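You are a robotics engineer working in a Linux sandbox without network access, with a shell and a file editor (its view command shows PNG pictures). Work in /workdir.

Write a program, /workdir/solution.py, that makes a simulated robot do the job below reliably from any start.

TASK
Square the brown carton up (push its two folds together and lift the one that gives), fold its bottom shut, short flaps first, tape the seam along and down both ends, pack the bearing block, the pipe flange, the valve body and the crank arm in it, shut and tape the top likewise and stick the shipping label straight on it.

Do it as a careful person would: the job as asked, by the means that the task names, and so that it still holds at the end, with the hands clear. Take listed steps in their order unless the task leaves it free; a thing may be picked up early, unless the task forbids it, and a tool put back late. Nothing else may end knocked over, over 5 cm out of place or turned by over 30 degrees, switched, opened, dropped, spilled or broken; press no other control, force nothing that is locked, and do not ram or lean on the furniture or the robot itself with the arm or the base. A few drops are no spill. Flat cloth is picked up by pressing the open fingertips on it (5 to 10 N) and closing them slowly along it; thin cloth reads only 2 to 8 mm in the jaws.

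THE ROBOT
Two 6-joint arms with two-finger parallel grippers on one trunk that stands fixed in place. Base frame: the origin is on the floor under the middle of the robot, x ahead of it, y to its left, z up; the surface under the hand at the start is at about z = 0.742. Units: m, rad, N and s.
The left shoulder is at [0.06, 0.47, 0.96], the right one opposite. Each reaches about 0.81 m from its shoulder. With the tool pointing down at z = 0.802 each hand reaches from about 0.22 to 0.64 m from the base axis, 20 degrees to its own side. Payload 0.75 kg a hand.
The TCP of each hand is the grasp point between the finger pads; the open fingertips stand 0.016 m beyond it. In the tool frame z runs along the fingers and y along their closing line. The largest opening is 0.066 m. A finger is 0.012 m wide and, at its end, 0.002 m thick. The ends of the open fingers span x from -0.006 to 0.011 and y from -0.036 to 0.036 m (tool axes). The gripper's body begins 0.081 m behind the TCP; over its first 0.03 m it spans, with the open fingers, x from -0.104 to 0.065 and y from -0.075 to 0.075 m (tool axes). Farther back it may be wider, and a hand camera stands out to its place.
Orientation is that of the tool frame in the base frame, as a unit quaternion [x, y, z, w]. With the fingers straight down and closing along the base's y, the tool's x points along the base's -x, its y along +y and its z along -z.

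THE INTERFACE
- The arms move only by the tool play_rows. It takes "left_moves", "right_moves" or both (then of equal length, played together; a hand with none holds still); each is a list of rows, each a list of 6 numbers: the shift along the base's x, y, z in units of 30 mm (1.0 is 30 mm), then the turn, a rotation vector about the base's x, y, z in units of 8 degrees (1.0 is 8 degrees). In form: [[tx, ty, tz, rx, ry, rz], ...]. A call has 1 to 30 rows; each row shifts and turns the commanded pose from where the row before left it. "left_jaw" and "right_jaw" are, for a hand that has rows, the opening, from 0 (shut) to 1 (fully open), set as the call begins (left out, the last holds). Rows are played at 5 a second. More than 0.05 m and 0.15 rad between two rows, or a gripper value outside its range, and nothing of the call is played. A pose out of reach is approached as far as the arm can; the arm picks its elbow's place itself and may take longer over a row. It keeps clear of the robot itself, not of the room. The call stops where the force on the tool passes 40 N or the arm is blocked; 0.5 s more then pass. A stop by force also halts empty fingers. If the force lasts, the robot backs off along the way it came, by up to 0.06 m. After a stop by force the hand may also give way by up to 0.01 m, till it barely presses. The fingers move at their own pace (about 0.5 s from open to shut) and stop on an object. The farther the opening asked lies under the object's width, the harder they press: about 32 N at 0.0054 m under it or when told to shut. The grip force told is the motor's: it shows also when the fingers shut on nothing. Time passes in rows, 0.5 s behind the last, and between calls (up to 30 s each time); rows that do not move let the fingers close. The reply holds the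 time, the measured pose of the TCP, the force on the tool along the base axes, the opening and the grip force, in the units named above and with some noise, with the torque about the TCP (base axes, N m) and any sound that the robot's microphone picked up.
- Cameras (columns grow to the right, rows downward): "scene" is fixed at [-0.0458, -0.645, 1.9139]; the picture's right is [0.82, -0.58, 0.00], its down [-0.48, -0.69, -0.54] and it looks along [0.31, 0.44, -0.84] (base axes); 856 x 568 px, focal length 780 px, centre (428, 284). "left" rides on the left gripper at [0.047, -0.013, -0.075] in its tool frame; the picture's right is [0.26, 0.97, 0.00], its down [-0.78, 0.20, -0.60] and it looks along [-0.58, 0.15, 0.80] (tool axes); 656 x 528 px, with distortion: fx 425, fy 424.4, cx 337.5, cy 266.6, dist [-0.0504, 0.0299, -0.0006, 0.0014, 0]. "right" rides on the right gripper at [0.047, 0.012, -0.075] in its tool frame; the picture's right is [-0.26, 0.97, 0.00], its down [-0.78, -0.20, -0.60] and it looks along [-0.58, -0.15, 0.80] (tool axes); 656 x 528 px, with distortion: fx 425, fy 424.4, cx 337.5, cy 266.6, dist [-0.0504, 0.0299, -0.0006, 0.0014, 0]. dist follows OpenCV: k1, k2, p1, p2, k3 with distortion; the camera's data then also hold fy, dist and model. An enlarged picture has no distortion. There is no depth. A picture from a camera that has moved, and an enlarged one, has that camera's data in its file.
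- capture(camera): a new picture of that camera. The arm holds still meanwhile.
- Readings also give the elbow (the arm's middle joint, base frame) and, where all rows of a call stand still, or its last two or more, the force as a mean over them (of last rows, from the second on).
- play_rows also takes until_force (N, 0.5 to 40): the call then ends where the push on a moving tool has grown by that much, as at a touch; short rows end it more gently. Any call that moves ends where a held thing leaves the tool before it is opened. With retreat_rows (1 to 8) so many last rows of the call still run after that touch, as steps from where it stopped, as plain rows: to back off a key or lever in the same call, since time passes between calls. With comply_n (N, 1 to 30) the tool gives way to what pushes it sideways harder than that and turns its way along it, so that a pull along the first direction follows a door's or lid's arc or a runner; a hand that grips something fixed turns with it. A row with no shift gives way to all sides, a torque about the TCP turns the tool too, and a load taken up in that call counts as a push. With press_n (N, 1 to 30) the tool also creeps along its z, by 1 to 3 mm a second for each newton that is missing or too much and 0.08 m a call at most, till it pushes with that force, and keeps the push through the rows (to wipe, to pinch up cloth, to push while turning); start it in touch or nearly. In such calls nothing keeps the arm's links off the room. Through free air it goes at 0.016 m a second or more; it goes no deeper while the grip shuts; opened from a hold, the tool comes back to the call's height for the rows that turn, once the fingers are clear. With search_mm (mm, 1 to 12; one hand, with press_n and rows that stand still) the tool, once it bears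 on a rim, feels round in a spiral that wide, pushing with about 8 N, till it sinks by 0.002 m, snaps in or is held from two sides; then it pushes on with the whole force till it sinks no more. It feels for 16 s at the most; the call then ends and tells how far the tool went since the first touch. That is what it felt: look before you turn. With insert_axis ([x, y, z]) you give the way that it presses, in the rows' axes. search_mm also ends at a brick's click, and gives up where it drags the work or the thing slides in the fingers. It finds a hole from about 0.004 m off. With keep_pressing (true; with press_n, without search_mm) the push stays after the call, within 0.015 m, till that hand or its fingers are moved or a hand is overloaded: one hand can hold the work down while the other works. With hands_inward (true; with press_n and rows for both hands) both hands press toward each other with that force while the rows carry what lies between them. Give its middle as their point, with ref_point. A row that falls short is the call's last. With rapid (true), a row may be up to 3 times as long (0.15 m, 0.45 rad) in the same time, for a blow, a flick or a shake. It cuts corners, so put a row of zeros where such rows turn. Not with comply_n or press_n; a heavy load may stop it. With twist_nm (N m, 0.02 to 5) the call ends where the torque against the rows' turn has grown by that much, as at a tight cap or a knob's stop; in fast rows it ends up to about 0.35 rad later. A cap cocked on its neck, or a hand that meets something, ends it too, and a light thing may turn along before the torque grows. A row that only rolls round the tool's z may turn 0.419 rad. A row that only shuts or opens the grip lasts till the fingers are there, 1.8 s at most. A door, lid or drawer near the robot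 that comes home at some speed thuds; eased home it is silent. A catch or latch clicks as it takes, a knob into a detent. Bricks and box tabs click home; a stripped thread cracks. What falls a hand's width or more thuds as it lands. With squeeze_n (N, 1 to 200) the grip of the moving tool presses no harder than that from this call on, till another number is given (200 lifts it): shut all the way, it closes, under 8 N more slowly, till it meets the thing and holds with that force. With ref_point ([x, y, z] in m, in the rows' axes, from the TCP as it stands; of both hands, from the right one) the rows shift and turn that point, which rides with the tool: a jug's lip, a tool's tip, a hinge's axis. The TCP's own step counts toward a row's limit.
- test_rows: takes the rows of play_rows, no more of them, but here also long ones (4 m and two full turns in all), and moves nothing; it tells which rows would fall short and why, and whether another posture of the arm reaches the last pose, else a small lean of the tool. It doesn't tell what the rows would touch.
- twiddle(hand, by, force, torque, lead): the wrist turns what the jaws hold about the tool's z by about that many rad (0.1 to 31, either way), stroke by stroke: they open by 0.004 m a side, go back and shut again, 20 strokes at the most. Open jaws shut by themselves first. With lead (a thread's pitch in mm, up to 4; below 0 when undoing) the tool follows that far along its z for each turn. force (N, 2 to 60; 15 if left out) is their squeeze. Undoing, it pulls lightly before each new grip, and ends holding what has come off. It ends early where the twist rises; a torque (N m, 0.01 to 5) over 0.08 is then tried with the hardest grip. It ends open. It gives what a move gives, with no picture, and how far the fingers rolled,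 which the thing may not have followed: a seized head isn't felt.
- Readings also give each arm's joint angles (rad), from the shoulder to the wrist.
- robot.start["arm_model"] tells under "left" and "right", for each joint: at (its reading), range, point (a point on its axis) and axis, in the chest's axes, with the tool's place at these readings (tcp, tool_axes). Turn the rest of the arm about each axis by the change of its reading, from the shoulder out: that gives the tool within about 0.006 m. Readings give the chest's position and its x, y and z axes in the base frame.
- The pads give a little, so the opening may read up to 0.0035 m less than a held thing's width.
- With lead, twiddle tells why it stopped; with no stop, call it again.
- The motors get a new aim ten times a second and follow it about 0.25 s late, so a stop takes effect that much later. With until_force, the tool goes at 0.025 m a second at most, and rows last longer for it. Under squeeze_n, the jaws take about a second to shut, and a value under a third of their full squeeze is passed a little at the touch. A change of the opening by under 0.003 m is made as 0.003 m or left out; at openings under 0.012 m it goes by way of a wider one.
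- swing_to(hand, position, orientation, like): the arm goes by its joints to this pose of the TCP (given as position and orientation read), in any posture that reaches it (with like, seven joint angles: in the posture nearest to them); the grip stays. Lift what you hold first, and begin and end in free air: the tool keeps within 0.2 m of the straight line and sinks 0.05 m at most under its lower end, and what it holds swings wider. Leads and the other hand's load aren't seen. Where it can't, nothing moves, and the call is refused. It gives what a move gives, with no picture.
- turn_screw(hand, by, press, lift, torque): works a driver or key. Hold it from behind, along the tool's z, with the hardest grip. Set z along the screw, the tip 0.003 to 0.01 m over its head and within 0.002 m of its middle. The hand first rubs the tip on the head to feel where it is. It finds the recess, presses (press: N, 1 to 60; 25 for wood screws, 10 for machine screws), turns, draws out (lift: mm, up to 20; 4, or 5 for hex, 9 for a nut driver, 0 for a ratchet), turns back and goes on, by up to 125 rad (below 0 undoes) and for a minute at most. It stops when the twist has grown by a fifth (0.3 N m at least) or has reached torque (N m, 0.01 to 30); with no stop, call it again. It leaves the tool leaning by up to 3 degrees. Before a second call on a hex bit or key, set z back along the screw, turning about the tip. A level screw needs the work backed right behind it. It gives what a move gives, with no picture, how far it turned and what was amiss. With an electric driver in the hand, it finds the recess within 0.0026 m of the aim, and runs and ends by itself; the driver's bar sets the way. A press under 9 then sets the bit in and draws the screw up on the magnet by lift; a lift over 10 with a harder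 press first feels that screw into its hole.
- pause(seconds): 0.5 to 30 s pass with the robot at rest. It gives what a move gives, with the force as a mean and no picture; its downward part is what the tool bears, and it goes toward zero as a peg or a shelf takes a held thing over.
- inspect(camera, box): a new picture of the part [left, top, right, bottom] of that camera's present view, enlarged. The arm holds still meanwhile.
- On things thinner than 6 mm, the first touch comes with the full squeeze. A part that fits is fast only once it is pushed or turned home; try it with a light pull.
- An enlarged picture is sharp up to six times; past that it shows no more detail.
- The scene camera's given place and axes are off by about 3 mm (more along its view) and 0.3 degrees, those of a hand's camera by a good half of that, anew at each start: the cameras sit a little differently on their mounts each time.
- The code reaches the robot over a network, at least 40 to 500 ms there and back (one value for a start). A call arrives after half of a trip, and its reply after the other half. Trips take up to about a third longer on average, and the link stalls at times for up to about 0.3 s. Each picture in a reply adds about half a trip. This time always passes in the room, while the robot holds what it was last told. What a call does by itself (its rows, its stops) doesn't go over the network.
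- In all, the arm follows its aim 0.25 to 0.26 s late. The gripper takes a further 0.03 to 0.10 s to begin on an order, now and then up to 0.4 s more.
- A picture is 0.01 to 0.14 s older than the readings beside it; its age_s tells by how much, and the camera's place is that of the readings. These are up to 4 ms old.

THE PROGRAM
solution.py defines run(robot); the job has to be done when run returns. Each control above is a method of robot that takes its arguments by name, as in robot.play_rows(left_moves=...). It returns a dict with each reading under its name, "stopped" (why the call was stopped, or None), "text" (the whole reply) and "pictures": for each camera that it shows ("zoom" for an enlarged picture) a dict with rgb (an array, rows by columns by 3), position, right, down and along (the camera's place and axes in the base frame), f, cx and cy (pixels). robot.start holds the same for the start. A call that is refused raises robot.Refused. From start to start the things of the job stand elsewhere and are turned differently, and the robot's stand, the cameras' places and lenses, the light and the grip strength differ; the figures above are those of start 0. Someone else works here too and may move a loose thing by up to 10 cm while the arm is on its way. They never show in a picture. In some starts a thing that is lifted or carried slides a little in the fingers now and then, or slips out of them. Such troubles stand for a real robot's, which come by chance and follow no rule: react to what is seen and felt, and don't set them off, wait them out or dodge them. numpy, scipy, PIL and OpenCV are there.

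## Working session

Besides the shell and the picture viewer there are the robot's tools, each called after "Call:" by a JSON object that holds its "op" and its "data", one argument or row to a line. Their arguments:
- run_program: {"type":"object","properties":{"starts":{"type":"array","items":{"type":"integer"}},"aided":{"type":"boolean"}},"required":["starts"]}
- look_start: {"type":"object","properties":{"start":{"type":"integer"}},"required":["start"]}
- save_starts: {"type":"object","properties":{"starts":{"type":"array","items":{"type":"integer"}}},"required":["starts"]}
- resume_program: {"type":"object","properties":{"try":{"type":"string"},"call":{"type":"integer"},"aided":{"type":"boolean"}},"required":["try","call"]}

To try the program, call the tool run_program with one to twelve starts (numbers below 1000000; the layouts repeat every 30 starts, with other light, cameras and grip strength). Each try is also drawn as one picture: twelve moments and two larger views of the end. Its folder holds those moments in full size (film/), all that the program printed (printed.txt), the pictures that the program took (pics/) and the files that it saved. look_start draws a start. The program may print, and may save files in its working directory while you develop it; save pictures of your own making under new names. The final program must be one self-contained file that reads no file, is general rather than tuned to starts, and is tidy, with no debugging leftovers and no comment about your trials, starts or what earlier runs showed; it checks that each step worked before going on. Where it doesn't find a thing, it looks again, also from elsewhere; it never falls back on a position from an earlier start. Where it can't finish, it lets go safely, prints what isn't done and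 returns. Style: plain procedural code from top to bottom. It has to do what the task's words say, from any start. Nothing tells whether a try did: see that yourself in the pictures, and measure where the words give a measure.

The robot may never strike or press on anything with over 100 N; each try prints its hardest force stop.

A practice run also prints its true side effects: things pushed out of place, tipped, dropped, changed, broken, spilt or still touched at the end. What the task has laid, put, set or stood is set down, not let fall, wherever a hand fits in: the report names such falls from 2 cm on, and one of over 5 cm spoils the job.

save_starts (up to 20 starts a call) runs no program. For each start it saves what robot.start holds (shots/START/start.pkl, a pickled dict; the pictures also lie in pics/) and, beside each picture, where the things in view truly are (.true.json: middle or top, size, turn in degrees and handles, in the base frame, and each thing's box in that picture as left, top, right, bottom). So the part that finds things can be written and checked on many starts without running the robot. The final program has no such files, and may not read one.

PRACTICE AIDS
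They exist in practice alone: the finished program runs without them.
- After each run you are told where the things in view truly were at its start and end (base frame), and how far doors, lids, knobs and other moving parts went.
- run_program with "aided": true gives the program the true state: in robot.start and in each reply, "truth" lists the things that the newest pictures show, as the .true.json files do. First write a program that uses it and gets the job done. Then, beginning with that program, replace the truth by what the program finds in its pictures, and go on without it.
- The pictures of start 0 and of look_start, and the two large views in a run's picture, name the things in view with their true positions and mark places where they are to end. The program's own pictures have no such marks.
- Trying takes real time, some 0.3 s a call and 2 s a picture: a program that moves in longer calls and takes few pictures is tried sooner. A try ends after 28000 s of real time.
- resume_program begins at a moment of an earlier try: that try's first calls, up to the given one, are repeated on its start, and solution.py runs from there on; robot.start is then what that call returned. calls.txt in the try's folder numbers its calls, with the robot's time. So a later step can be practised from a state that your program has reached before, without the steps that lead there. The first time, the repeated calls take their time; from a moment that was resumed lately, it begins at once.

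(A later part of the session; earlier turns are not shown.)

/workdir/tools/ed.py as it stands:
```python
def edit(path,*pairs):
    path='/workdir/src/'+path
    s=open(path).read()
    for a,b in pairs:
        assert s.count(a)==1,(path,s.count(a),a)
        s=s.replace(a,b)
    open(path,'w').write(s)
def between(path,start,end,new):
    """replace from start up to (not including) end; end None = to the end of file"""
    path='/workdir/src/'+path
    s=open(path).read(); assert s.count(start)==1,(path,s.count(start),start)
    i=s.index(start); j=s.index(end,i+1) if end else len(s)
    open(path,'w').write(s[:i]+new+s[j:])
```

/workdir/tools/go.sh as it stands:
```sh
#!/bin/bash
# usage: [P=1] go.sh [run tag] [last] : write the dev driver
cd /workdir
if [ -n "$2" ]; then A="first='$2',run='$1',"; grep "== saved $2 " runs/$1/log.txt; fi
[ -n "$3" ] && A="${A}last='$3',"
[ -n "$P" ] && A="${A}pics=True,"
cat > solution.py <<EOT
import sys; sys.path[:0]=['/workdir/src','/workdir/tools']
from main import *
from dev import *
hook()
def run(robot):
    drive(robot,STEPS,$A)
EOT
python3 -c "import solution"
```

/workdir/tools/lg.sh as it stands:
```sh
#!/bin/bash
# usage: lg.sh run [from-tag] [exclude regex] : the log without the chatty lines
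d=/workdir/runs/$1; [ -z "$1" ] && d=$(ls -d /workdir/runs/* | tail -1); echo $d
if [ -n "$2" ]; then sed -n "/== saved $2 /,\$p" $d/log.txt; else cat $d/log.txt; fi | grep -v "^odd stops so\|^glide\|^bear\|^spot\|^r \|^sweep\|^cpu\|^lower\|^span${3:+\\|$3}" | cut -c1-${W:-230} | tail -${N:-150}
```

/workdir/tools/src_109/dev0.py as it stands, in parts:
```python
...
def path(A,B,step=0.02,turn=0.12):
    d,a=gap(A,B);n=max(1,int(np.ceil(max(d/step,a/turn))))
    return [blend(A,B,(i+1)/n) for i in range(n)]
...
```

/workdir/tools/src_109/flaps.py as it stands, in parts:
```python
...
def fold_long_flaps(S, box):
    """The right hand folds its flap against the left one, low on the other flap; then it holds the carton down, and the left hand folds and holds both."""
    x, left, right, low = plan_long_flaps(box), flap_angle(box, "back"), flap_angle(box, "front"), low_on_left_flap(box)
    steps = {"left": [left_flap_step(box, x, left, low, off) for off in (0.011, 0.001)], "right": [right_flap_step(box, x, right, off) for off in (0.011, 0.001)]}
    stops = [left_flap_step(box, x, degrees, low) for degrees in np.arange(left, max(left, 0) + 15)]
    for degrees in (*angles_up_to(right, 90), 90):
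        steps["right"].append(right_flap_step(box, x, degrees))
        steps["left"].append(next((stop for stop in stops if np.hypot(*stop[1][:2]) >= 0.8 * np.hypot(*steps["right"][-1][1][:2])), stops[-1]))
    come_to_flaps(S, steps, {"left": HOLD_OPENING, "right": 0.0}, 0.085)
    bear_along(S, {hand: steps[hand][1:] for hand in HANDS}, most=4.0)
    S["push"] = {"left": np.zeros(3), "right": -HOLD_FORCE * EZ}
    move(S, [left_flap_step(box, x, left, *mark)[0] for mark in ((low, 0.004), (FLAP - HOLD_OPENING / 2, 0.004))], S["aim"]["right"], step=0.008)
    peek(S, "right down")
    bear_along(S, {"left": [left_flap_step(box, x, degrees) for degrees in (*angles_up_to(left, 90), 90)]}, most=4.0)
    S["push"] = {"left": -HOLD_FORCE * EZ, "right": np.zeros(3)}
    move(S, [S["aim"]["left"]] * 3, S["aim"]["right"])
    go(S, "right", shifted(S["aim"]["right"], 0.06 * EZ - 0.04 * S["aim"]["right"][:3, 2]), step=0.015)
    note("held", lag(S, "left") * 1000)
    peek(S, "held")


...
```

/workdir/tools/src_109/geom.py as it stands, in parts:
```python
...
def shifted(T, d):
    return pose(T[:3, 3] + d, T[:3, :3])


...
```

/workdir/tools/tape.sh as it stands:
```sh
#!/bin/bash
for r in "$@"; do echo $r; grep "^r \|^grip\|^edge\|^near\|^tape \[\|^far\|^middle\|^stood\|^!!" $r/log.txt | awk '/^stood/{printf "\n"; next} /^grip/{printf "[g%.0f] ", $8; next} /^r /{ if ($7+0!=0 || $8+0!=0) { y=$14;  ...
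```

```bash
cd /workdir; for f in runs/109*/log.txt runs/107*/log.txt; do echo $f; awk '/^short plan/{n++; printf "  plan %s tw %s %s out %s\n   ", $3, $6, $12, $NF; k=1} /^bear/&&k{ if($2>=1&&$2<=7){a=0;b=0; for(i=20;i<=NF;i++){if($i~/^l[bt]f=/)a=substr($i,5); if($i~/^r[bt]f=/)b=substr($i,5)}; printf " %s/%s", a,b}; if($2==0){x0=$20;y0=$21}; if($2==16){gsub(/[\[,]/,"",x0);gsub(/[\[,]/,"",y0);x=$20;y=$21;gsub(/[\[,]/,"",x);gsub(/[\[,]/,"",y); printf "  moved %.0f %.0f  %s\n",(x-x0)*1000,(y-y0)*1000, $(NF-2)" "$(NF-1)" "$NF; k=0}}' $f; done
```

```text
runs/109_start74/log.txt
  plan 0.6201 tw 280.2977, 272.9688, out 0.0345]
    9/4 16/11 24/22 46/39 64/51 73/63 76/77  moved 0 0  lbf=140 lw=92 rbf=146
  plan 0.7461 tw 245.364, 66.0136, out 0.0339]
    5/7 12/19 26/24 40/43 54/62 68/69 77/80  moved -1 0  ltf=139 lw=88 rtf=145
runs/109_start76/log.txt
  plan 0.544 tw 54.3635, 102.6254, out 0.0329]
    7/7 14/9 20/17 32/29 42/39 54/52 58/59  moved 4 0  lbf=151 lw=86 rbf=140
  plan 0.7114 tw 265.5478, 63.142, out 0.0341]
    5/7 12/19 23/20 38/38 53/57 66/67 78/74  moved -2 0  ltf=139 lw=89 rtf=134
runs/109_start77/log.txt
  plan 0.6731 tw 293.2552, 274.4559, out 0.034]
    9/5 24/11 24/21 44/35 62/49 69/62 77/78  moved -2 0  lbf=144 lw=90 rbf=148
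  plan 0.7076 tw 263.3132, 65.1699, out 0.0345]
    6/7 15/21 30/22 43/35 55/56 65/69 77/77  moved -3 0  ltf=139 lw=88 rtf=152
runs/109_start78/log.txt
  plan 0.6691 tw 287.6575, 279.1858, out 0.0347]
    7/4 23/10 24/22 40/38 50/55 58/66 75/80  moved 0 0  lbf=143 lw=88 rbf=141
  plan 0.7472 tw 80.9437, 95.5939, out 0.0356]
    6/8 14/20 26/22 41/32 54/46 65/68 76/82  moved -2 0  ltf=139 lw=88 rtf=151
runs/109_start79/log.txt
  plan 0.6603 tw 81.4131, 88.0736, out 0.0337]
    8/4 23/8 27/14 46/23 59/35 71/58 77/73  moved -10 0  lbf=141 lw=86 rbf=158
  plan 0.7492 tw 242.893, 67.2154, out 0.0341]
    3/8 12/18 24/25 36/39 50/51 65/62 83/75  moved 2 0  ltf=139 lw=87 rtf=144
runs/109_start80/log.txt
  plan 0.6093 tw 276.7389, 271.2609, out 0.0344]
    8/4 15/11 17/22 37/38 61/54 68/66 76/78  moved 4 0  lbf=146 lw=89 rbf=144
  plan 0.7534 tw 242.893, 67.2154, out 0.0341]
    6/7 12/17 20/24 35/47 50/62 61/71 73/78  moved -2 0  ltf=139 lw=87 rtf=151
runs/109_start83/log.txt
  plan 0.6553 tw 287.3247, 269.7468, out 0.0341]
    9/4 13/10 16/21 40/35 59/52 73/63 79/76  moved -2 0  lbf=146 lw=90 rbf=150
  plan 0.7426 tw 245.364, 65.5822, out 0.0343]
    4/7 12/20 26/22 39/30 53/54 66/72 77/82  moved -2 0  ltf=139 lw=87 rtf=153
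runs/109_start85/log.txt
  plan 0.4601 tw 88.1183, 93.8235, out 0.0335]
    11/5 26/8 41/14 68/10 36/0 36/0 36/0  moved -22 0  lbf=30 lw=87 rbf=9
  plan 0.0629 tw 90.7632, 92.278, out 0.0321]
    20/0 29/0 39/4 50/8 68/6 76/6 86/3  moved -11 0  lbf=112 lw=87 rbf=7
  plan 0.456 tw 293.4212, 273.897, out 0.0334]
    67/0 67/3 67/3 67/3 68/4 76/5 82/6  moved -18 0  lbf=82 lw=91 rbf=-3
  plan 0.5384 tw 272.4673, 273.66, out 0.0349]
    67/0 67/0 67/0 67/0 68/0 74/0 81/4  moved -26 0  lbf=77 lw=87 rbf=-4
runs/109_start86/log.txt
  plan 0.6849 tw 78.4262, 101.2088, out 0.0335]
    8/3 20/9 30/14 48/29 60/45 73/65 76/75  moved -4 0  lbf=146 lw=87 rbf=156
  plan 0.7375 tw 249.9871, 68.9004, out 0.0347]
    3/8 11/20 24/21 40/32 53/51 65/66 78/82  moved 0 0  ltf=139 lw=87 rtf=149
runs/109_start88/log.txt
  plan 0.4568 tw 81.1252, 91.0526, out 0.033]
    10/4 24/7 38/10 50/22 58/36 66/51 77/70  moved -9 0  lbf=134 lw=87 rbf=156
  plan 0.8116 tw 245.5866, 68.1626, out 0.0343]
    5/8 13/22 24/23 38/38 52/59 64/68 77/78  moved -1 0  ltf=139 lw=88 rtf=144
runs/107_start66/log.txt
  plan 0.6784 tw 98.8808, 95.5285, out 0.0335]
    10/5 23/11 24/21 43/38 54/53 64/65 72/77  moved 1 0  lbf=140 lw=87 rbf=142
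  plan 0.7149 tw 81.8877, 110.3674, out 0.0342]
    7/7 13/20 21/25 35/48 50/64 63/74 75/83  moved -3 0  ltf=139 lw=87 rtf=144
runs/107_start67/log.txt
  plan 0.4109 tw 274.1101, 269.3192, out 0.0356]
    9/6 21/9 26/20 45/35 61/50 68/62 73/73  moved -5 0  lbf=139 lw=89 rbf=156
runs/107_start68/log.txt
  plan 0.5006 tw 270.0728, 271.4581, out 0.0334]
    9/3 20/9 21/16 47/34 64/48 75/59 80/73  moved -4 0  lbf=146 lw=89 rbf=154
  plan 0.7444 tw 248.0, 66.5099, out 0.035]
    5/8 13/19 26/20 40/34 55/60 66/76 76/81  moved -3 0  ltf=145 lw=87 rtf=146
runs/107_start69/log.txt
  plan 0.652 tw 290.5313, 276.8452, out 0.0349]
    8/5 14/11 15/24 37/40 50/54 69/63 77/73  moved 3 0  lbf=147 lw=92 rbf=138
  plan 0.7323 tw 245.364, 66.0136, out 0.0339]
    6/7 13/17 24/23 35/35 50/56 63/75 73/84  moved -3 0  ltf=139 lw=88 rtf=157
runs/107_start70/log.txt
  plan 0.5537 tw 288.0973, 272.8785, out 0.0336]
    9/4 24/9 30/16 54/32 66/44 73/56 80/82  moved -3 0  lbf=142 lw=91 rbf=155
  plan 0.7138 tw 97.8446, 97.8156, out 0.0336]
    8/10 14/22 23/31 36/38 50/69 68/79 78/82  moved -3 0  ltf=145 lw=88 rtf=145
runs/107_start71/log.txt
  plan 0.6642 tw 287.7805, 273.2422, out 0.0349]
    7/4 17/10 18/21 34/38 53/52 69/64 75/80  moved -2 0  lbf=143 lw=89 rbf=144
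  plan 0.7543 tw 242.893, 67.2154, out 0.0341]
    4/7 12/17 18/24 34/44 50/64 60/70 71/80  moved -4 0  ltf=139 lw=87 rtf=148
runs/107_start72/log.txt
  plan 0.6591 tw 87.203, 93.4192, out 0.0344]
    9/3 22/8 31/16 47/29 59/44 68/60 75/71  moved -7 0  lbf=133 lw=87 rbf=154
  plan 0.7259 tw 245.364, 66.73, out 0.0341]
    7/8 11/18 22/23 39/47 52/63 66/70 78/79  moved -5 0  ltf=145 lw=87 rtf=144
runs/107_start73/log.txt
  plan 0.4908 tw 280.8068, 267.6082, out 0.0328]
    8/7 23/10 25/18 37/30 58/48 63/58 73/75  moved -3 0  lbf=139 lw=88 rbf=156
  plan 0.7309 tw 261.5742, 61.4906, out 0.0351]
    6/5 13/19 26/21 40/32 52/52 63/65 76/82  moved -2 0  ltf=139 lw=88 rtf=142
```

```bash
cd /workdir
cat > /tmp/e.py <<'EOF'
import sys; sys.path.insert(0,'/workdir/tools')
from ed import *
edit('flaps.py',('''    go(S, "right", shifted(S["aim"]["right"], 0.06 * EZ - 0.04 * S["aim"]["right"][:3, 2]), step=0.015)
''','''    back = shifted(S["aim"]["right"], -0.04 * S["aim"]["right"][:3, 2])
    go(S, "right", [back, shifted(back, 0.06 * EZ)], step=0.015)
'''))
EOF
python3 /tmp/e.py; tools/go.sh 109_start77 short2; tools/tape.sh runs/109_start80 runs/109_start83 | cut -c1-260
```

```text
== saved short2 call 549 t 903.2
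runs/109_start80

[g48] [g49] (a0 y-4 x-125)......[g50] (a0 y-4 x-125)......[g51] (a-11 y-15 x-125)......[g53] (a11 y4 x-125)......[g53] (a-22 y-34 x-125)......[g52] (a22 y8 x-125)...... !! [g48] 
[g47] [g48] (a0 y-7 x-125)......[g51] (a0 y3 x-125).R.R.R far [g49] (a0 y-5 x-107)R.RR.R..R.R.RR middle .R..R.R.R edge [g49] (a0 y-0 x125).R.R...[g45] (a0 y-3 x125).RR.. near [g45] ...S[g50] ################## ???__________????? 
[g46] [g47] (a0 y-9 x-125).R.R.R far [g48] (a0 y-7 x-107)R.R.R.R.R.R.R. middle R.R.R.R.R edge [g49] (a0 y7 x125)RR.R near [g50] ...S[g49] ################## 

runs/109_start83

[g39] [g39] (a0 y3 x-125).R.R.R far [g41] (a0 y-1 x-107)R.R.R.R.R.R.R. middle R.R.R.R.R edge [g43] (a0 y8 x125)R..R..[g43] (a0 y12 x125)R..[g43] (a-11 y-4 x125)R..[g43] (a11 y18 x125)........[g42] (a-22 y-15 x125)........[g38] (a22 y19 x125)........ !! [g47] #
[g37] [g37] (a0 y0 x-125).R.R.R far [g38] (a0 y-3 x-107)R.R..R.R.R.R.R middle .R.R.R.R.R edge [g40] (a0 y6 x125)RR..R near [g38] ...S[g46] ?################# 
```

```bash
cd /workdir; cat src/gun.py src/seam.py
```

```text
from parts import *

# ---------------------------------------------------------------- the tape gun

# The gun's frame lies in the middle of its outline: x from the handle to the roller, z out of the hub.
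ROLLER, GUN_NOSE, GUN_PINCH, GUN_MIDDLE = vec(0.1415, -0.050, 0.0), vec(0.150, -0.045, -0.029), vec(-0.046, -0.018, -0.018), vec(0.025, -0.005, -0.003)
GUN_WEIGHT, ROLLER_RADIUS, HANDLE_WIDTH, DROOP = 3.0, 0.012, 0.023, 39 * DEG
# What the hand's camera sees of the held gun: the end of the handle and the rim of the roll.
GUN_LINES = {"handle": np.vstack([chain([(x, -28.3) for x in range(-65, -29, 6)] + [*arc(-28.8, -23.5, 4.8, -90, -45)], 11.9, False),
                                  chain([*arc(-28.8, -23.5, 4.8, -30, 0), *((-24, y) for y in range(-22, -13, 2)), *arc(-28.8, -12.5, 4.8, 0, 90),
                                         *((x, -7.7) for x in range(-35, -67, -6))], 14.9, False)]),
             "roll": np.vstack([chain([(-4.3, 44.5)] * 7, np.linspace(0, -22.9, 7), False),
                                chain([arc(35.6, 8.6, 53.7, a, a)[0] for a in range(138, 172, 3)], -22.9, False)])}
GRIP_SPREAD = vec(0.003, 0.001, 0.0018, 0.015, 0.075, 0.025)


def gun_grip(droop):
    """The tool in the gun's frame, once the gun has swung down about the fingertips by this much."""
    return tip_pose(GUN_PINCH, ry(-droop) @ axes(-EZ, -EY))


def droop_of(grip):
    return np.arctan2(grip[0, 2], -grip[2, 2])


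def lying_gun(S):
    return shifted(S["things"]["tape gun"], -GUN_NOSE[2] * EZ)


def within_wrist(G, about, more=0.0):
    """The lying gun, turned about one of its points as far as the wrist's roll needs, and more."""
    roll = arm_solutions("right", G @ gun_grip(0))[0][5]
    return G @ turned(np.eye(4), EZ * np.sign(roll) * (max(0.0, abs(roll) - 161 * DEG) + more), about)


def raised_gun(G, pitch):
    """The gun with its handle raised and its nose on the bench, drawn back to where the arm reaches it well."""
    gun = turned(np.eye(4), EY * pitch, GUN_NOSE)
    return G @ shifted(gun, EX * (GUN_PINCH - at(gun, GUN_PINCH) - max(0.0, G[0, 3] - 0.47) * pitch ** 2 / 1.2))


def slopes(image, blur):
    """The direction in which an image rises, at full length where it rises clearly."""
    slope = np.dstack(np.gradient(cv2.GaussianBlur(image, (0, 0), blur))[::-1]) * blur
    return (slope / np.hypot(np.linalg.norm(slope, axis=2), 0.14)[..., None]).astype(np.float32)


def fit_grip(S, guess):
    """The tool in the gun's frame as the hand's camera shows it, or None where the gun isn't in the jaws."""
    if not 0.016 < width(S, "right") < 0.032:
        return None
    view, random = look(S, "right"), np.random.default_rng(0)
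    images, camera = {"handle": view["red"] + view["blue"], "roll": -view["blue"]}, inv(tool(S, "right")) @ view["T"]

    def agreement(X, rising):
        turns = Rotation.from_rotvec(X[:, 3:]).as_matrix() @ guess[:3, :3]
        scores = []
        for name, lines in GUN_LINES.items():
            uv = project(view, (lines.reshape(-1, 3) - at(guess, TIP) - X[:, None, :3]) @ turns + TIP, camera)
            middle, along = (uv[:, ::2] + uv[:, 1::2]) / 2, uv[:, 1::2] - uv[:, ::2]
            across = np.sum(sample(rising[name], middle) * along[..., ::-1] * (1, -1), 2) / np.linalg.norm(along, axis=2)
            scores.append(np.where(middle.min(2) > 5, across, 0.45))
        return np.hstack(scores)

    X = random.normal(size=(3000, 6)) * GRIP_SPREAD * 1.5
    for blur in (9, 5, 2.2):
        rising = {name: slopes(image, blur) for name, image in images.items()}
        for _ in range(4):
            best = X[np.argsort(0.3 * np.sum((X / GRIP_SPREAD) ** 2, 1) - agreement(X, rising).sum(1))[:60]]
            a, b, c = best[random.integers(60, size=(3, 900))]
            X = np.vstack([best, a + 0.6 * (b - c)])
    grip, score = turned(shifted(guess, X[0, :3]), X[0, 3:], at(guess, TIP) + X[0, :3]), agreement(X[:1], rising).mean()
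    note("grip", X[0, :3] * 1000, X[0, 3:] / DEG, droop_of(grip) / DEG, score)
    show_fit([view], [(name, at(tool(S, "right") @ inv(grip), lines)) for name, lines in GUN_LINES.items()])
    return grip if score > 0.35 else guess


def carry_gun(S, grip):
    S["grip"], S["point"]["right"], S["load"]["right"] = grip, at(inv(grip), ROLLER), (at(inv(grip), GUN_MIDDLE), GUN_WEIGHT)


def let_go_of_gun(S):
    S["grip"], S["point"]["right"], S["load"]["right"], S["push"]["right"] = None, TIP, (TIP, 0.0), np.zeros(3)
    set_jaw(S, "right", 0.05, squeeze_n=200)
    go(S, "right", eased("right", shifted(S["aim"]["right"], 0.10 * EZ)), step=0.02)


def take_gun(S):
    """Pinch the handle lightly and raise it, so that the gun swings in the jaws; then grip hard and lift it by standing it on its nose."""
    for _ in range(4):
        before = S["things"]["tape gun"]
        S["gun's place"] = find_thing(S, "tape gun", 0.34) @ inv(before) @ S["gun's place"]
        G = lying_gun(S)
        T = within_wrist(G, GUN_PINCH) @ gun_grip(0)
        travel(S, right=shifted(T, 0.07 * EZ), jaws={"right": 0.055}, floor=0.85)
        go(S, "right", shifted(T, 0.035 * EZ), step=0.015)
        settle(S, "right")
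        if seen_below(S, "tape gun") is not None:
            go(S, "right", T, step=0.012)
            settle(S, "right", tries=2)
            set_jaw(S, "right", 0.0, 7, squeeze_n=20)
        if holds(S, "right", HANDLE_WIDTH):
            poses = [raised_gun(within_wrist(G, GUN_PINCH, s * 12 * DEG), s * 62 * DEG) @ gun_grip(min(s * 62 * DEG, DROOP))
                     for s in np.linspace(0, 1, 10)[1:]]
            note("raise", ease("right", poses)[0])
            S["grip"], S["load"]["right"] = gun_grip(DROOP), (TIP, 0.7 * GUN_WEIGHT)
            go(S, "right", poses[:5], step=0.012)
            set_jaw(S, "right", 0.0, 2, squeeze_n=200)
            go(S, "right", poses[5:], step=0.015)
            peek(S, "stood")
            carry_gun(S, S["grip"])
            go(S, "right", shifted(poses[-1], 0.05 * EZ), step=0.015)
            if holds(S, "right", HANDLE_WIDTH):
                return
        touched = width(S, "right") < 0.045
        let_go_of_gun(S)
        if touched:
            find_thing(S, "tape gun", 0.34)
    raise Trouble("the tape gun doesn't stay in the hand")


def lay_gun_down(S):
    """The nose comes down first; then the handle, which swings back in the jaws."""
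    G, S["push"]["right"] = within_wrist(lying_gun(S), GUN_PINCH), np.zeros(3)
    travel(S, right=eased("right", shifted(raised_gun(G, 62 * DEG) @ S["grip"], 0.09 * EZ)), floor=1.05)
    grip = check_grip(S)
    poses = [raised_gun(G, s * 55 * DEG) @ turned(grip, EY * droop_of(grip) * max(0.0, 1 - s / 0.7), at(grip, TIP)) for s in np.linspace(1, 0, 8)]
    note("lay", ease("right", poses)[0])
    go(S, "right", shifted(poses[0], 0.03 * EZ), step=0.02)
    settle(S, "right", within=0.004)
    peek(S, "nose")
    go(S, "right", poses[0], step=0.01)
    S["load"]["right"] = (TIP, 0.5 * GUN_WEIGHT)
    go(S, "right", poses[1:-1], step=0.012)
    S["load"]["right"] = (TIP, 0.0)
    go(S, "right", [poses[-1]] * 3, step=0.008)
    note("laid", lag(S, "right") * 1000)
    peek(S, "laid")
    let_go_of_gun(S)


def straighten_gun(S):
    """Where the gun has come to lie askew, slide it back to its place by its handle."""
    for _ in range(2):
        frame, goal = find_thing(S, "tape gun", 0.34), S["gun's place"]
        note("gun off", gap(frame, goal)[0], gap(frame, goal)[1] / DEG)
        if np.all(np.less(gap(frame, goal), (0.03, 21 * DEG))):
            return
        grips = [tip_pose(GUN_PINCH - GUN_NOSE[2] * EZ, ry(-lean * DEG) @ axes(-EZ, EY)) for lean in (0, 15, 30)]
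        grip = best_of(grips, lambda grip: ease("right", [frame @ grip, goal @ grip])[0] / 0.5)[0]
        travel(S, right=shifted(frame @ grip, 0.07 * EZ), jaws={"right": 0.055}, floor=0.85)
        go(S, "right", shifted(frame @ grip, 0.035 * EZ), step=0.015)
        settle(S, "right")
        go(S, "right", frame @ grip, step=0.012)
        set_jaw(S, "right", 0.0, 5)
        go(S, "right", [goal @ grip] * 3, step=0.008, turn=0.06)
        let_go_of_gun(S)


# ---------------------------------------------------------------- taping

END, OFF_FACE, ROLL_STEP = LENGTH / 2 + BOARD, 0.012, 0.009
# For each face: the way and strength of the push, the roller's first and last place in the seam's frame, the gun's lean
# at these, how often the roll rasps on the way, which it does once for each two centimetres of tape, and how far the gun gives.
FAR_WALL = {"into": EX, "press": 3.1, "first": vec(-END - ROLLER_RADIUS, 0, -0.052), "last": vec(-END - ROLLER_RADIUS, 0, -0.008),
            "leans": (0, -3), "rasps": 3, "give": 0.016}
TOP = {"into": -EZ, "press": 4.3, "first": vec(0.006 - END, 0, ROLLER_RADIUS), "last": vec(END - 0.009, 0, ROLLER_RADIUS),
       "leans": (-3, -9), "rasps": 12, "give": 0.005}
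NEAR_WALL = {"into": -EX, "press": 2.95, "first": vec(END + ROLLER_RADIUS, 0, -0.011), "last": vec(END + ROLLER_RADIUS, 0, -0.056),
             "leans": (-77, -70), "rasps": 3, "give": 0.005}


def end_walls(box):
    """The far and the near wall; the top's tape ends where the bottom's does."""
    short = 0.005 * EZ * (box["stance"] == "upright")
    return FAR_WALL | {"first": FAR_WALL["first"] + short}, NEAR_WALL | {"last": NEAR_WALL["last"] + 1.6 * short}


def seam_frame(box):
    """Frame on the middle of the shut carton's top, with x along the seam towards the robot."""
    return pose((*box["place"][:2], middle_frame(box)[2, 3] + HALF_LONG + BOARD / 2), rz(box["place"][2] + np.pi / 2))


def heard(S, sound):
    return any(sound in line for line in S["reply"]["text"].split("\n") if line.startswith("heard"))


def roller_at(S, tape):
    """Where the roller is by the joints: along the seam, beside it and over the top."""
    return at(inv(tape["frame"]), at(tool(S, "right"), S["point"]["right"]))


def taping_pose(S, tape, place, lean):
    """The tool with the roller at a place in the seam's frame and the handle trailing by the lean."""
    R = np.column_stack([-EZ, -EX, EY]) @ rz(-lean * DEG)
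    return tape["frame"] @ pose(place + tape["aside"] * EY - R @ ROLLER, R) @ S["grip"]


def check_grip(S):
    rest(S)
    grip = fit_grip(S, S["grip"])
    if grip is None:
        let_go_of_gun(S)
        raise Trouble("the tape gun has slipped out of the hand")
    carry_gun(S, grip)
    return grip


def roll_to(S, tape, places, lean, push=np.zeros(3), step=0.007):
    """Take the roller through places with a push, both in the seam's frame."""
    S["push"]["right"] = tape["frame"][:3, :3] @ push
    go(S, "right", [taping_pose(S, tape, place, a) for place, a in zip(np.atleast_2d(places), np.resize(lean, 9))], step=step, turn=9 * step)
    note("r %d %d %d L%d P %.1f %.1f lag %.0f %.0f %.0f" % (*(np.atleast_2d(places)[-1] + tape["aside"] * EY) * 1000, np.ravel(lean)[-1], *push[::2], *(np.atleast_2d(places)[-1] + tape["aside"] * EY - roller_at(S, tape)) * 1000), true_side(S), *[l[7:22] for l in S["reply"]["text"].split("\n") if l.startswith("heard")])


def spot_on(face, way, off=0.0):
    """The roller's place and the gun's lean some way along a face."""
    share = way / np.linalg.norm(face["last"] - face["first"])
    return face["first"] + share * (face["last"] - face["first"]) - off * face["into"], face["leans"][0] + share * (face["leans"][1] - face["leans"][0])


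def bear_on(S, tape, face, drag=0.0):
    """Bring the roller to its place on the face. The aim follows what the gun gives, so that the push stays as asked.

    Returns how far the roller trails."""
    (place, lean), ahead = spot_on(face, tape["way"], -tape["depth"]), unit(face["last"] - face["first"])
    roll_to(S, tape, place + tape["trim"] * EY, lean, tape["press"] * face["into"] + drag * ahead)
    behind = place + tape["aside"] * EY - roller_at(S, tape)
    tape["depth"] = np.clip(tape["depth"] - 0.9 * behind @ face["into"], -0.008, face["give"] + 0.016)
    tape["trim"] = np.clip(tape["trim"] + 0.5 * behind[1], -0.012, 0.012)
    return behind @ ahead


def set_roller(S, tape, face, press):
    """From free air, bring the roller to bear on a face, harder and harder till the roll rasps. Returns the sounds that this made."""
    sounds = set()
    check_grip(S)
    roll_to(S, tape, *spot_on(face, tape["way"], OFF_FACE))
    settle(S, "right")
    roll_to(S, tape, *spot_on(face, tape["way"]), 0.4 * press * face["into"])
    tape.update(trim=0.0, depth=face["give"], press=press)
    for more in (0.0, 0.0, 0.25, 0.25 * (tape["rasps"] == 0), 0.25 * (tape["rasps"] == 0)):
        sounds |= {sound for sound in ("rip", "snap") if heard(S, sound)}
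        if "rip" in sounds:
            break
        tape["press"] += more
        bear_on(S, tape, face)
    return sounds | {sound for sound in ("rip", "snap") if heard(S, sound)}


def roll_on(S, tape, face, until):
    """Roll while the tape comes off; where it snaps at the very start, it begins anew. Returns whether it came off all the way."""
    drag = 0.6 * (face is not TOP)
    while tape["way"] < until and tape["rasps"] < face["rasps"]:
        tape["way"] = min(tape["way"] + ROLL_STEP, until)
        behind = bear_on(S, tape, face, drag)
        drag = np.clip(drag + 90 * behind, -1.0, 4.0)
        if heard(S, "snap") and face["into"] is EX and tape["rasps"] == 1 and tape["way"] < 0.02:
            tape["laid"] = tape["way"] - behind - 0.005
            continue
        if heard(S, "snap") or tape["way"] - behind - tape["laid"] > 0.033 and not heard(S, "rip"):
            return False
        if heard(S, "rip"):
            tape["laid"], tape["rasps"] = tape["way"] - behind, tape["rasps"] + 1
    return tape["rasps"] == face["rasps"] or until - tape["laid"] < (0.024 if face is TOP else 0.012)


def tape_face(S, tape, face, share=1.0):
    """Roll the tape on over a face, or on from where it stopped. Where the roll falls silent, go back and try again, also to one side.

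    On a wall two rasps may run into one, so a single missing one is tried for only once."""
    bearing = tape["face"] is face
    if not bearing:
        tape.update(face=face, way=0.0, laid=0.0, rasps=0)
    for aside, more in ((0, 0), (0, 0.2), (-0.011, 0.2), (0.011, 0.2), (-0.022, 0.4), (0.022, 0.4)):
        if more or not bearing:
            tape["aside"] = aside
            sounds = set_roller(S, tape, face, face["press"] + more)
            if tape["rasps"] == 0 and "rip" in sounds:
                tape["rasps"] = 1
            elif sounds:
                tape["rasps"] = max(tape["rasps"] - 1, 1)
        if tape["rasps"] > 0 and roll_on(S, tape, face, share * np.linalg.norm(face["last"] - face["first"])):
            return
        if more and face is not TOP and tape["rasps"] == face["rasps"] - 1:
            return
        back = min(tape["laid"] + 0.003, tape["way"])
        roll_to(S, tape, *zip(spot_on(face, tape["way"], OFF_FACE), spot_on(face, back, OFF_FACE)))
        tape["way"] = back
    raise Trouble("the tape doesn't come off the roll")


def round_edge(S, tape, after):
    """In free air from the end of one face to the start of the next."""
    (start, lean), (goal, next_lean) = spot_on(tape["face"], tape["way"], OFF_FACE), spot_on(after, 0.0, OFF_FACE)
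    roll_to(S, tape, *spot_on(tape["face"], tape["way"], 0.002))
    roll_to(S, tape, [start, start + 0.85 * after["into"] * ((goal - start) @ after["into"]), goal], [lean, next_lean, next_lean], step=0.012)


def hold_beside_seam(S, frame):
    """The left hand gets out of the gun's way and holds the carton down by its left flap."""
    poses = [frame @ tip_pose(vec(-0.02, -0.056, 0), axes(vec(-np.sin(tilt) * np.sin(skew), np.sin(tilt) * np.cos(skew), -np.cos(tilt)), sense * EX))
             for tilt in (35 * DEG, 45 * DEG) for skew in (0, 20 * DEG) for sense in (1, -1)]
    T = best_of(poses, lambda T: ease("left", [T])[0] / 0.7)[0]
    lift_off(S, "left")
    go(S, "left", [shifted(S["aim"]["left"], frame[:3, :3] @ away) for away in ((0.02, 0, 0.016), (0.03, -0.11, 0.016))], step=0.015)
    travel(S, left=shifted(T, frame[:3, :3] @ (0, -0.04, 0.03)), floor=frame[2, 3] + 0.03, jaws={"left": JAW})
    peek(S, "left off")
    go(S, "left", shifted(T, 0.012 * EZ))
    settle(S, "left")
    S["push"]["left"] = -14 * EZ
    go(S, "left", T, step=0.003)
    peek(S, "left on")


def cut_tape(S, tape):
    """Tipping the gun on the near wall brings its blade to the tape."""
    place = tape["face"]["last"]
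    check_grip(S)
    for lean in (-62, -52, -46, -41, -36, -31):
        roll_to(S, tape, place - tape["depth"] * EX, lean, -2.3 * EX - 1.0 * EZ)
        if heard(S, "snap") and not heard(S, "rip"):
            break
    roll_to(S, tape, place + 0.035 * EX, lean)


def lay_tape(S, box):
    """Up the far wall, along the seam and down the near wall."""
    tape = {"frame": seam_frame(box), "face": None, "aside": 0.0}
    far, near = end_walls(box)
    start = far["first"] - 0.022 * EX
    travel(S, right=taping_pose(S, tape, vec(start[0], 0.08, 0.035), 0), floor=tape["frame"][2, 3] + 0.2)
    check_grip(S)
    roll_to(S, tape, [start * vec(1, 0, 0), start], 0, step=0.015)
    tape_face(S, tape, far)
    peek(S, "far")
    round_edge(S, tape, TOP)
    tape_face(S, tape, TOP, 0.55)
    peek(S, "middle")
    hold_beside_seam(S, tape["frame"])
    tape_face(S, tape, TOP)
    round_edge(S, tape, near)
    peek(S, "edge")
    tape_face(S, tape, near)
    peek(S, "near")
    cut_tape(S, tape)
    roll_to(S, tape, vec(0.15, 0.03, 0.05), -30, step=0.015)
    withdraw(S, "left")
    peek(S, "off")
from gun import *

# ---------------------------------------------------------------- looking at the tape


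def seam_points(box, along, across):
    """Points on the tape's way: along the top from its middle, and on down the end walls."""
    u, v = np.meshgrid(along, across, indexing="ij")
    return at(seam_frame(box), np.stack([np.clip(u, -END, END) - v * np.tan(box["fold"] - np.pi / 2), v, np.minimum(END - abs(u), 0.0)], -1))


def end_view(S, box, end):
    """A picture of the far (-1) or the near (1) end wall and of the top beside it."""
    hand, frame = HANDS[end < 0], seam_frame(box)
    target, things = at(frame, (end * END, 0, -0.015)), np.concatenate([obstacles(S, *S["packed"]), box_solids(box), ROBOT_BODY])
    viewing = remembering(lambda x: viewing_pose(hand, target, x[3], leaning(*x[:3])))

    def facing(x):
        sight = unit(at(viewing(x), HAND_CAMERA) - target) @ frame[:3, :3]
        return [(end * sight[0] - 0.3) / 0.3, (sight[2] - 0.3) / 0.25, (0.34 - x[3]) / 0.06]

    starts = [vec(25 * DEG, towards * DEG, closing * DEG, 0.25) for towards in range(0, 360, 45) for closing in range(0, 360, 45)]
    x, score = climb(starts, (0.1, 0.2, 0.2, 0.02), facing, lambda x: ease(hand, [viewing(x)])[0] / 0.4, lambda x: room_for(viewing(x), things, JAW) / 0.04, rounds=150)
    note("end view", end, score, x[:3] / DEG, x[3], facing(x))
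    travel(S, **{hand: viewing(x), other_hand(hand): parked(other_hand(hand))}, floor=frame[2, 3] + 0.06, jaws={hand: JAW})
    rest(S)
    return look(S, hand)


def tape_shown(box, views):
    """For each two centimetres of the tape's way, from the far end on: 1 where a view shows tape, 0 where the views show bare board, else nan."""
    along = np.concatenate([-END - vec(0.052, 0.032, 0.012), np.linspace(-0.104, 0.104, 12), END + vec(0.012, 0.032, 0.052)])
    points = seam_points(box, (along[:, None] + vec(-0.004, 0, 0.004)).ravel(), vec(-0.05, -0.043, -0.036, -0.012, -0.007, 0.007, 0.012, 0.036, 0.043, 0.05))
    normals = np.where(abs(along[:, None]) > END, np.sign(along[:, None]) * EX, EZ) @ seam_frame(box)[:3, :3].T
    contrast = np.full(len(along), np.nan)
    for view in views:
        uv, sight = project(view, points), view["T"][:3, 3] - points[1::3, 4]
        clear = sample(cv2.copyMakeBorder(view["hidden"].astype(np.float32), 2, 2, 2, 2, cv2.BORDER_CONSTANT, value=1), uv + 2).reshape(len(along), -1).max(1) < 0.5
        clear &= np.sum(sight * normals, 1) > 0.2 * np.linalg.norm(sight, axis=1)
        tint = sample(view["red"] - view["blue"], uv).reshape(len(along), 3, -1)
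        one, band, other = (np.median(part, (1, 2)) for part in np.split(tint, (3, 7), axis=2))
        contrast = np.fmax(contrast, np.where(clear, band - np.maximum(one, other), np.nan))
    note("tape", np.round(contrast, 2))
    return np.where(np.isnan(contrast), np.nan, contrast > 0.18)
```

```bash
cd /workdir; sed -n '/== saved short1/,/== saved tape1/p' runs/109_start80/log.txt | grep -v "^bear\|^odd stops" | cut -c1-170 | sed -n 8,100p
```

```text
held [0.395, 0.008, 0.868] 156.0 90 fbf=90 kbf=90 ktf=5 lbf=90 rbf=90
shares [0.77, 0.73, 0.76, 0.57]
shares [0.77, 0.73, 0.76, 0.57]
shares [0.77, 0.73, 0.76, 0.58]
carton is bottom up [0.3621, -0.06] [66.3, 87.1, 90.0, 91.6] 0.77
long [0.395, 0.008, 0.868] 156.0 90 fbf=90 kbf=90 ktf=5 lbf=90 rbf=90
spot tape gun [0.5534, -0.3561, 0.0771] 0.813 1.0
still there tape gun 0.6667 [0.0013, 0.0131]
raise 0.4283
stood [0.395, 0.008, 0.868] 156.0 90 fbf=90 kbf=90 ktf=4 lbf=90 rbf=90
grip [-0.4567, 0.0266, 2.3619] [-0.1401, -8.8226, 0.2639] 47.8224 0.7285
r -147 0 -52 L0 P 0.0 0.0 lag 3 2 2 [y -15 t93]
grip [-0.7426, -0.0281, 1.1855] [-0.0091, -1.5395, 0.0875] 49.3618 0.7296
r -137 0 -52 L0 P 0.0 0.0 lag 4 3 2 [y -10 t92]
r -125 0 -52 L0 P 1.2 0.0 lag 1 -2 -0 [y -4 t91]
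r -109 0 -52 L0 P 3.1 0.0 lag -2 -3 1 [y -3 t91]
r -107 -1 -52 L0 P 3.1 0.0 lag -0 -4 1 [y -3 t91]
r -107 -2 -52 L0 P 3.4 0.0 lag 0 -4 1 [y -4 t91]
r -107 -3 -52 L0 P 3.6 0.0 lag -1 -3 1 [y -6 t91]
r -106 -3 -52 L0 P 3.9 0.0 lag -0 -3 1 [y -6 t91]
r -137 0 -52 L0 P 0.0 0.0 lag 1 -0 1 [y -9 t92]
grip [-1.7395, -0.4085, 0.0847] [0.1107, -0.8218, -0.2567] 50.1839 0.687
r -137 0 -52 L0 P 0.0 0.0 lag 3 0 2 [y -4 t91]
r -125 0 -52 L0 P 1.3 0.0 lag 0 -1 -1 [y -4 t91]
r -109 0 -52 L0 P 3.3 0.0 lag -1 -3 -0 [y -3 t91]
r -108 -1 -52 L0 P 3.3 0.0 lag -1 -5 -2 [y -3 t91]
r -107 -3 -52 L0 P 3.6 0.0 lag -0 -5 -0 [y -4 t91]
r -107 -3 -52 L0 P 3.8 0.0 lag -1 -4 0 [y -6 t91]
r -107 -4 -52 L0 P 4.1 0.0 lag -0 -4 0 [y -6 t91]
r -137 0 -52 L0 P 0.0 0.0 lag -2 -1 -1 [y -9 t92]
grip [-2.1045, 0.2092, 0.4405] [-0.307, -1.2375, 0.1146] 51.4216 0.637
r -137 -11 -52 L0 P 0.0 0.0 lag -2 0 0 [y -17 t91]
r -125 -11 -52 L0 P 1.3 0.0 lag 1 -2 -1 [y -15 t91]
r -109 -11 -52 L0 P 3.3 0.0 lag -2 -4 -0 [y -17 t92]
r -108 -12 -52 L0 P 3.3 0.0 lag -1 -4 -0 [y -15 t91]
r -107 -13 -52 L0 P 3.6 0.0 lag -1 -4 -1 [y -16 t91]
r -106 -14 -52 L0 P 3.8 0.0 lag 0 -4 -0 [y -16 t91]
r -106 -14 -52 L0 P 4.1 0.0 lag -0 -4 -0 [y -16 t91]
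r -137 -11 -52 L0 P 0.0 0.0 lag -3 -0 -0 [y -27 t94]
grip [-1.3694, 0.0846, -0.129] [-0.1329, -1.4699, -0.4705] 52.8905 0.6271
r -137 11 -52 L0 P 0.0 0.0 lag -2 2 -2 [y -3 t93]
r -125 11 -52 L0 P 1.3 0.0 lag 1 -2 -0 [y 4 t92]
r -109 11 -52 L0 P 3.3 0.0 lag 1 -4 1 [y 3 t93]
r -110 8 -52 L0 P 3.3 0.0 lag -1 -5 1 [y 1 t93]
r -109 7 -52 L0 P 3.6 0.0 lag -0 -6 2 [y 3 t92]
r -109 6 -52 L0 P 3.8 0.0 lag -0 -7 2 [y 3 t92]
r -108 4 -52 L0 P 4.1 0.0 lag -1 -7 2 [y 1 t92]
r -137 11 -52 L0 P 0.0 0.0 lag -0 -3 1 [y -1 t94]
grip [-0.9574, -0.2341, 0.0641] [-0.1815, 0.2324, 0.2368] 52.6606 0.61
r -137 -22 -52 L0 P 0.0 0.0 lag 2 -2 2 [y -35 t94]
r -125 -22 -52 L0 P 1.4 0.0 lag 1 -2 -1 [y -34 t94]
r -109 -22 -52 L0 P 3.5 0.0 lag 1 -4 0 [y -32 t94]
r -110 -23 -52 L0 P 3.5 0.0 lag -1 -4 0 [y -31 t93]
r -109 -25 -52 L0 P 3.8 0.0 lag -1 -5 0 [y -32 t93]
r -109 -26 -52 L0 P 4.0 0.0 lag -2 -4 -0 [y -31 t92]
r -107 -26 -52 L0 P 4.2 0.0 lag -2 -4 3 [y -32 t92]
r -137 -22 -52 L0 P 0.0 0.0 lag -1 0 1 [y -36 t94]
grip [-1.953, -0.1811, 0.0341] [-0.09, 0.5493, 0.8438] 52.1129 0.5871
r -137 22 -52 L0 P 0.0 0.0 lag -0 -1 -1 [y 8 t94]
r -125 22 -52 L0 P 1.4 0.0 lag -2 -1 -1 [y 8 t94]
r -109 22 -52 L0 P 3.5 0.0 lag -3 -4 -1 [y 13 t94]
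r -106 19 -52 L0 P 3.5 0.0 lag -2 -6 -1 [y 11 t94]
r -104 18 -52 L0 P 3.8 0.0 lag -3 -4 -3 [y 12 t93]
r -101 17 -52 L0 P 4.0 0.0 lag -2 -4 -1 [y 11 t93]
r -100 17 -52 L0 P 4.2 0.0 lag 0 -4 -1 [y 12 t93]
r -137 22 -52 L0 P 0.0 0.0 lag -2 -0 1 [y 9 t94]
!! trouble the tape doesn't come off the roll
anchor left [-0.0, 0.0, -1.0, 0.0, -0.0, 0.0] None
anchor right [-1.0, 1.0, -2.0, -0.0, 0.0, 0.0] None
grip [0.223, -0.3177, 0.0338] [-0.386, 4.2278, 0.948] 47.8789 0.706
lay 0.3147
nose [0.391, 0.014, 0.868] 157.0 90 fbf=53 kbf=53 lbf=89 lw=87 rbf=89
laid [0.4477, -1.1889, 1.3781, 0.7176, -0.587, -1.6041]
laid [0.391, 0.014, 0.868] 157.0 90 fbf=53 kbf=53 lbf=89 lw=87 rbf=89
spot tape gun [0.565, -0.3673, -0.0953] 0.8337 1.0
gun off 0.017 9.4408
shares [0.8, 0.86, 0.79]
carton is bottom up [0.3595, -0.0539] [67.3, 87.1, 54.0, 54.2] 0.84
taped [0.391, 0.014, 0.868] 157.0 90 fbf=53 kbf=53 lbf=89 lw=87 rbf=89
long plan 0.8891 [-45.0, 0.0, 16.7407, -37.9367, 187.2871] [0.0403, 0.0063]
above [0.391, 0.014, 0.868] 157.0 90 fbf=53 kbf=53 lbf=89 lw=87 rbf=89
start [0.392, 0.017, 0.868] 157.0 90 fbf=54 kbf=53 lbf=89 lw=87 rbf=89
right down [0.391, 0.016, 0.868] 157.0 90 fbf=53 kbf=90 lbf=90 lw=87 rbf=90
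held [-0.2062, -0.6659, 1.2245, -3.0333, 2.8901, -0.0165]
held [0.391, 0.016, 0.868] 157.0 90 fbf=90 kbf=90 lbf=90 lw=87 rbf=90
shares [0.97, 0.93, 0.94, 0.7]
carton is bottom up [0.3598, -0.0516] [67.2, 87.0, 87.4, 91.6] 0.97
long [0.391, 0.016, 0.868] 157.0 90 fbf=90 kbf=90 lbf=90 lw=87 rbf=90
spot tape gun [0.5655, -0.3668, -0.0953] 0.792 1.0
still there tape gun 0.8721 [0.0011, 0.0073]
raise 0.4263
stood [0.391, 0.016, 0.868] 157.0 90 fbf=90 kbf=90 lbf=90 rbf=90
grip [3.0671, -0.3746, 1.7165] [0.1058, -7.9018, -0.0977] 46.9018 0.7231
```

Call:
{"op": "resume_program", "data": {
  "try": "109_start77",
  "call": 549,
  "aided": true
}}

```text
start 77: the program ran to its end; ended at 1312 s after 265 calls; force stops 0; side effects: none; picture: runs/110_start77/film.png
truly, at the start (base frame, m): brown carton middle [0.419, 0.032, 0.744], turned -103.0 degrees; bearing block middle [0.315, 0.334, 0.754], turned 153.0 degrees; brown carton inside top [0.375, 0.042, 0.82], turned -103.0 degrees; pipe flange middle [0.266, -0.299, 0.756], turned -24.0 degrees; valve body middle [0.261, 0.49, 0.757], turned -125.0 degrees; crank arm middle [0.317, -0.504, 0.752], turned -24.0 degrees; shipping label middle [0.432, 0.313, 0.815], turned -79.0 degrees; brown carton back bottom flap middle [0.298, -0.094, 0.753], turned to 0.0 degrees (shut 90.0, open 0.0); brown carton back wall middle [0.385, -0.114, 0.753], turned to 178.0 degrees (shut 90.0, open 0.0); brown carton right bottom flap middle [0.294, -0.129, 0.746], turned to -0.0 degrees (shut 90.0, open 0.0); brown carton right wall middle [0.377, -0.148, 0.746], turned to 2.0 degrees (shut 90.0, open 0.0); brown carton back top flap middle [0.472, -0.134, 0.753], turned to 0.0 degrees (shut 90.0,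 open 0.0); label feeder middle [0.458, 0.318, 0.777], turned -79.0 degrees; brown carton right top flap middle [0.46, -0.167, 0.746], turned to -0.0 degrees (shut 90.0, open 0.0); brown carton front bottom flap middle [0.332, 0.052, 0.744], turned to 0.0 degrees (shut 90.0, open 0.0); brown carton left bottom flap middle [0.344, 0.085, 0.75], turned to 0.0 degrees (shut 90.0, open 0.0)
truly, at the end (base frame, m): brown carton middle [0.373, 0.023, 0.794], turned -27.0 degrees; shipping label middle [0.353, -0.014, 0.847], turned -117.0 degrees; label feeder middle [0.458, 0.318, 0.777], turned -79.0 degrees; red tape gun middle [0.491, -0.351, 0.769], turned -2.0 degrees; brown carton back wall middle [0.306, -0.115, 0.794], turned to 91.0 degrees (shut 90.0, open 0.0); brown carton back top flap middle [0.324, -0.081, 0.845], turned to 89.9 degrees (shut 90.0, open 0.0); brown carton right top flap middle [0.405, -0.08, 0.84], turned to 91.2 degrees (shut 90.0, open 0.0); brown carton right wall middle [0.44, -0.096, 0.794], turned to 89.0 degrees (shut 90.0, open 0.0); brown carton back bottom flap middle [0.324, -0.081, 0.744], turned to 90.0 degrees (shut 90.0, open 0.0); brown carton left top flap middle [0.274, -0.013, 0.841], turned to 90.0 degrees (shut 90.0, open 0.0); brown carton front top flap middle [0.356, -0.011, 0.845], turned to 90.3 degrees (shut 90.0, open 0.0); brown carton left wall middle [0.24, 0.004, 0.794], turned to 89.0 degrees (shut 90.0, open 0.0)
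truly, parts that move: brown carton back bottom flap turns from 90 (shut) to 0 (open) degrees: 0 at the start, 0 to 90.3 on the way, 90 at the end; brown carton back wall turns from 90 (shut) to 0 (open) degrees: 178 at the start, 45 to 178 on the way, 91 at the end; brown carton right bottom flap turns from 90 (shut) to 0 (open) degrees: -0 at the start, -0 to 148.8 on the way, 89.7 at the end; brown carton right wall turns from 90 (shut) to 0 (open) degrees: 2 at the start, 2 to 135 on the way, 89 at the end; brown carton back top flap turns from 90 (shut) to 0 (open) degrees: 0 at the start, -82 to 90.4 on the way, 89.9 at the end; brown carton right top flap turns from 90 (shut) to 0 (open) degrees: -0 at the start, -0 to 152.4 on the way, 91.2 at the end; brown carton front bottom flap turns from 90 (shut) to 0 (open) degrees: 0 at the start, 0 to 90.3 on the way, 90 at the end; brown carton left bottom flap turns from 90 (shut) to 0 (open) degrees: 0 at the start, 0 to 144.6 on the way, 89.7 at the end
```

```bash
cd /workdir; tools/lg.sh 110_start77 | head -24 | cut -c1-200; tools/tape.sh runs/110_start77; sed -n '/== saved short1/,/== saved tape1/p' runs/109_start80/log.txt | grep -v "^bear\|^odd stops" | cut -c1-170 | sed -n 101,125p
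```

```text
/workdir/runs/110_start77
swing plan 1.3208 [0.0, 30.0, 90.0, 0.0, -30.0, 90.0]
above [0.383, 0.037, 0.794] -26.0 90 ftf=-44 ktf=-42 ltf=84 lw=88 rtf=91
start [0.383, 0.037, 0.794] -26.0 90 ftf=-44 ktf=-42 ltf=84 lw=88 rtf=91
swung [0.383, 0.031, 0.794] -28.0 90 ftf=25 ktf=38 ltf=85 lw=89 rtf=91
free [0.38, 0.031, 0.794] -27.0 90 ftf=5 ktf=5 ltf=84 lw=89 rtf=91
shares [0.91, 0.8, 0.56, 0.8, 0.91, 0.68]
carton is upright [0.3496, -0.0374] [63.4, 91.1, 4.7, 5.3] 0.91
long plan 1.0064 [-45.0, 180.0, 19.8275, -42.5602, 38.5981] [0.041, 0.0055]
above [0.38, 0.031, 0.794] -27.0 90 ftf=5 ktf=5 ltf=84 lw=89 rtf=91
start [0.38, 0.031, 0.794] -27.0 90 ftf=5 ktf=5 ltf=84 lw=89 rtf=91
right down [0.38, 0.031, 0.794] -27.0 90 ftf=5 ktf=90 ltf=90 lw=89 rtf=91
held [5.8015, 8.0459, 0.0076, 10.9724, 4.2225, 22.0784]
held [0.374, 0.024, 0.794] -27.0 90 ftf=90 ktf=90 ltf=90 lw=89 rtf=91
shares [0.99, 0.97, 0.97, 0.73]
carton is upright [0.344, -0.0445] [63.4, 91.2, 89.7, 92.5] 0.99
long [0.374, 0.024, 0.794] -27.0 90 ftf=90 ktf=90 ltf=90 lw=89 rtf=91
still there tape gun 0.8915 [0.0018, 0.0037]
raise 0.4253
stood [0.374, 0.024, 0.794] -27.0 90 ftf=90 ktf=90 ltf=90 lw=89
grip [2.11, 0.1715, 1.9125] [0.2208, -8.5963, -0.4579] 47.5957 0.7025
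grip [-0.2234, -0.0414, 0.8061] [0.0261, -1.9687, 0.235] 49.5646 0.6782
far [0.374, 0.024, 0.794] -27.0 90 ftf=90 ktf=90 ltf=90 lw=89
grip [-2.2066, -0.425, -0.7843] [-0.4132, 0.865, -0.501] 48.6995 0.6992
runs/110_start77

[g48] [g50] (a0 y-5 x-125).RR..R far [g49] (a0 y-3 x-107).R.R.R.R.R.R.R. middle R.R.R..RR edge [g50] (a0 y5 x125)RRR near [g51] ...S[g51] ################## 

r -147 0 -52 L0 P 0.0 0.0 lag 1 0 2 [y -14 t93]
grip [-0.3078, 0.147, 0.6021] [-0.0625, -1.178, -0.1645] 48.0797 0.715
r -137 0 -52 L0 P 0.0 0.0 lag 3 2 2 [y -10 t92]
r -125 0 -52 L0 P 1.2 0.0 lag 3 -2 3 [y -7 t92]
r -109 0 -52 L0 P 3.1 0.0 lag -1 -2 4 [y -4 t91]
r -108 0 -52 L0 P 3.1 0.0 lag 0 -3 4 [y -4 t91]
r -108 -2 -52 L0 P 3.4 0.0 lag -0 -5 4 [y -4 t91]
r -108 -3 -52 L0 P 3.6 0.0 lag -0 -5 5 [y -5 t91]
r -108 -4 -52 L0 P 3.9 0.0 lag -0 -6 5 [y -6 t91]
r -137 0 -52 L0 P 0.0 0.0 lag -0 -1 6 [y -6 t91]
grip [-2.5615, 0.0099, 0.5923] [-0.1923, -2.9998, -0.4191] 51.0787 0.6452
r -137 0 -52 L0 P 0.0 0.0 lag 2 1 5 [y 2 t89]
r -125 0 -52 L0 P 1.3 0.0 lag 2 -2 -1 [y 3 t89]
r -109 0 -52 L0 P 3.3 0.0 lag -1 -3 0 [y 7 t88] rip
r -108 -1 -43 L0 P 3.3 0.6 lag -1 -4 0 [y 6 t88]
r -108 -2 -34 L-1 P 3.3 0.6 lag -0 -4 -1 [y 5 t88] rip
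r -107 -3 -25 L-1 P 3.3 0.5 lag -1 -4 -1 [y 3 t88]
r -107 -3 -16 L-2 P 3.3 0.4 lag -0 -4 0 [y 2 t88] rip
far [0.389, 0.015, 0.87] 157.0 90 fbf=90 kbf=90 lbf=90 rbf=90
r -127 0 -16 L-2 P 0.0 0.0 lag 1 1 1 [y -1 t89]
r -107 0 24 L-3 P 0.0 0.0 lag -0 1 0 [y -1 t89]
grip [-2.1529, -0.3505, -0.4606] [-0.2031, 2.4182, -0.1369] 48.6614 0.773
r -107 0 24 L-3 P 0.0 0.0 lag -1 -0 0 [y -7 t91]
r -107 0 12 L-3 P -0.0 -1.7 lag -0 -1 1 [y -5 t91] rip
r -98 0 7 L-3 P 0.0 -4.3 lag 4 -2 -4 [y -4 t91]
```

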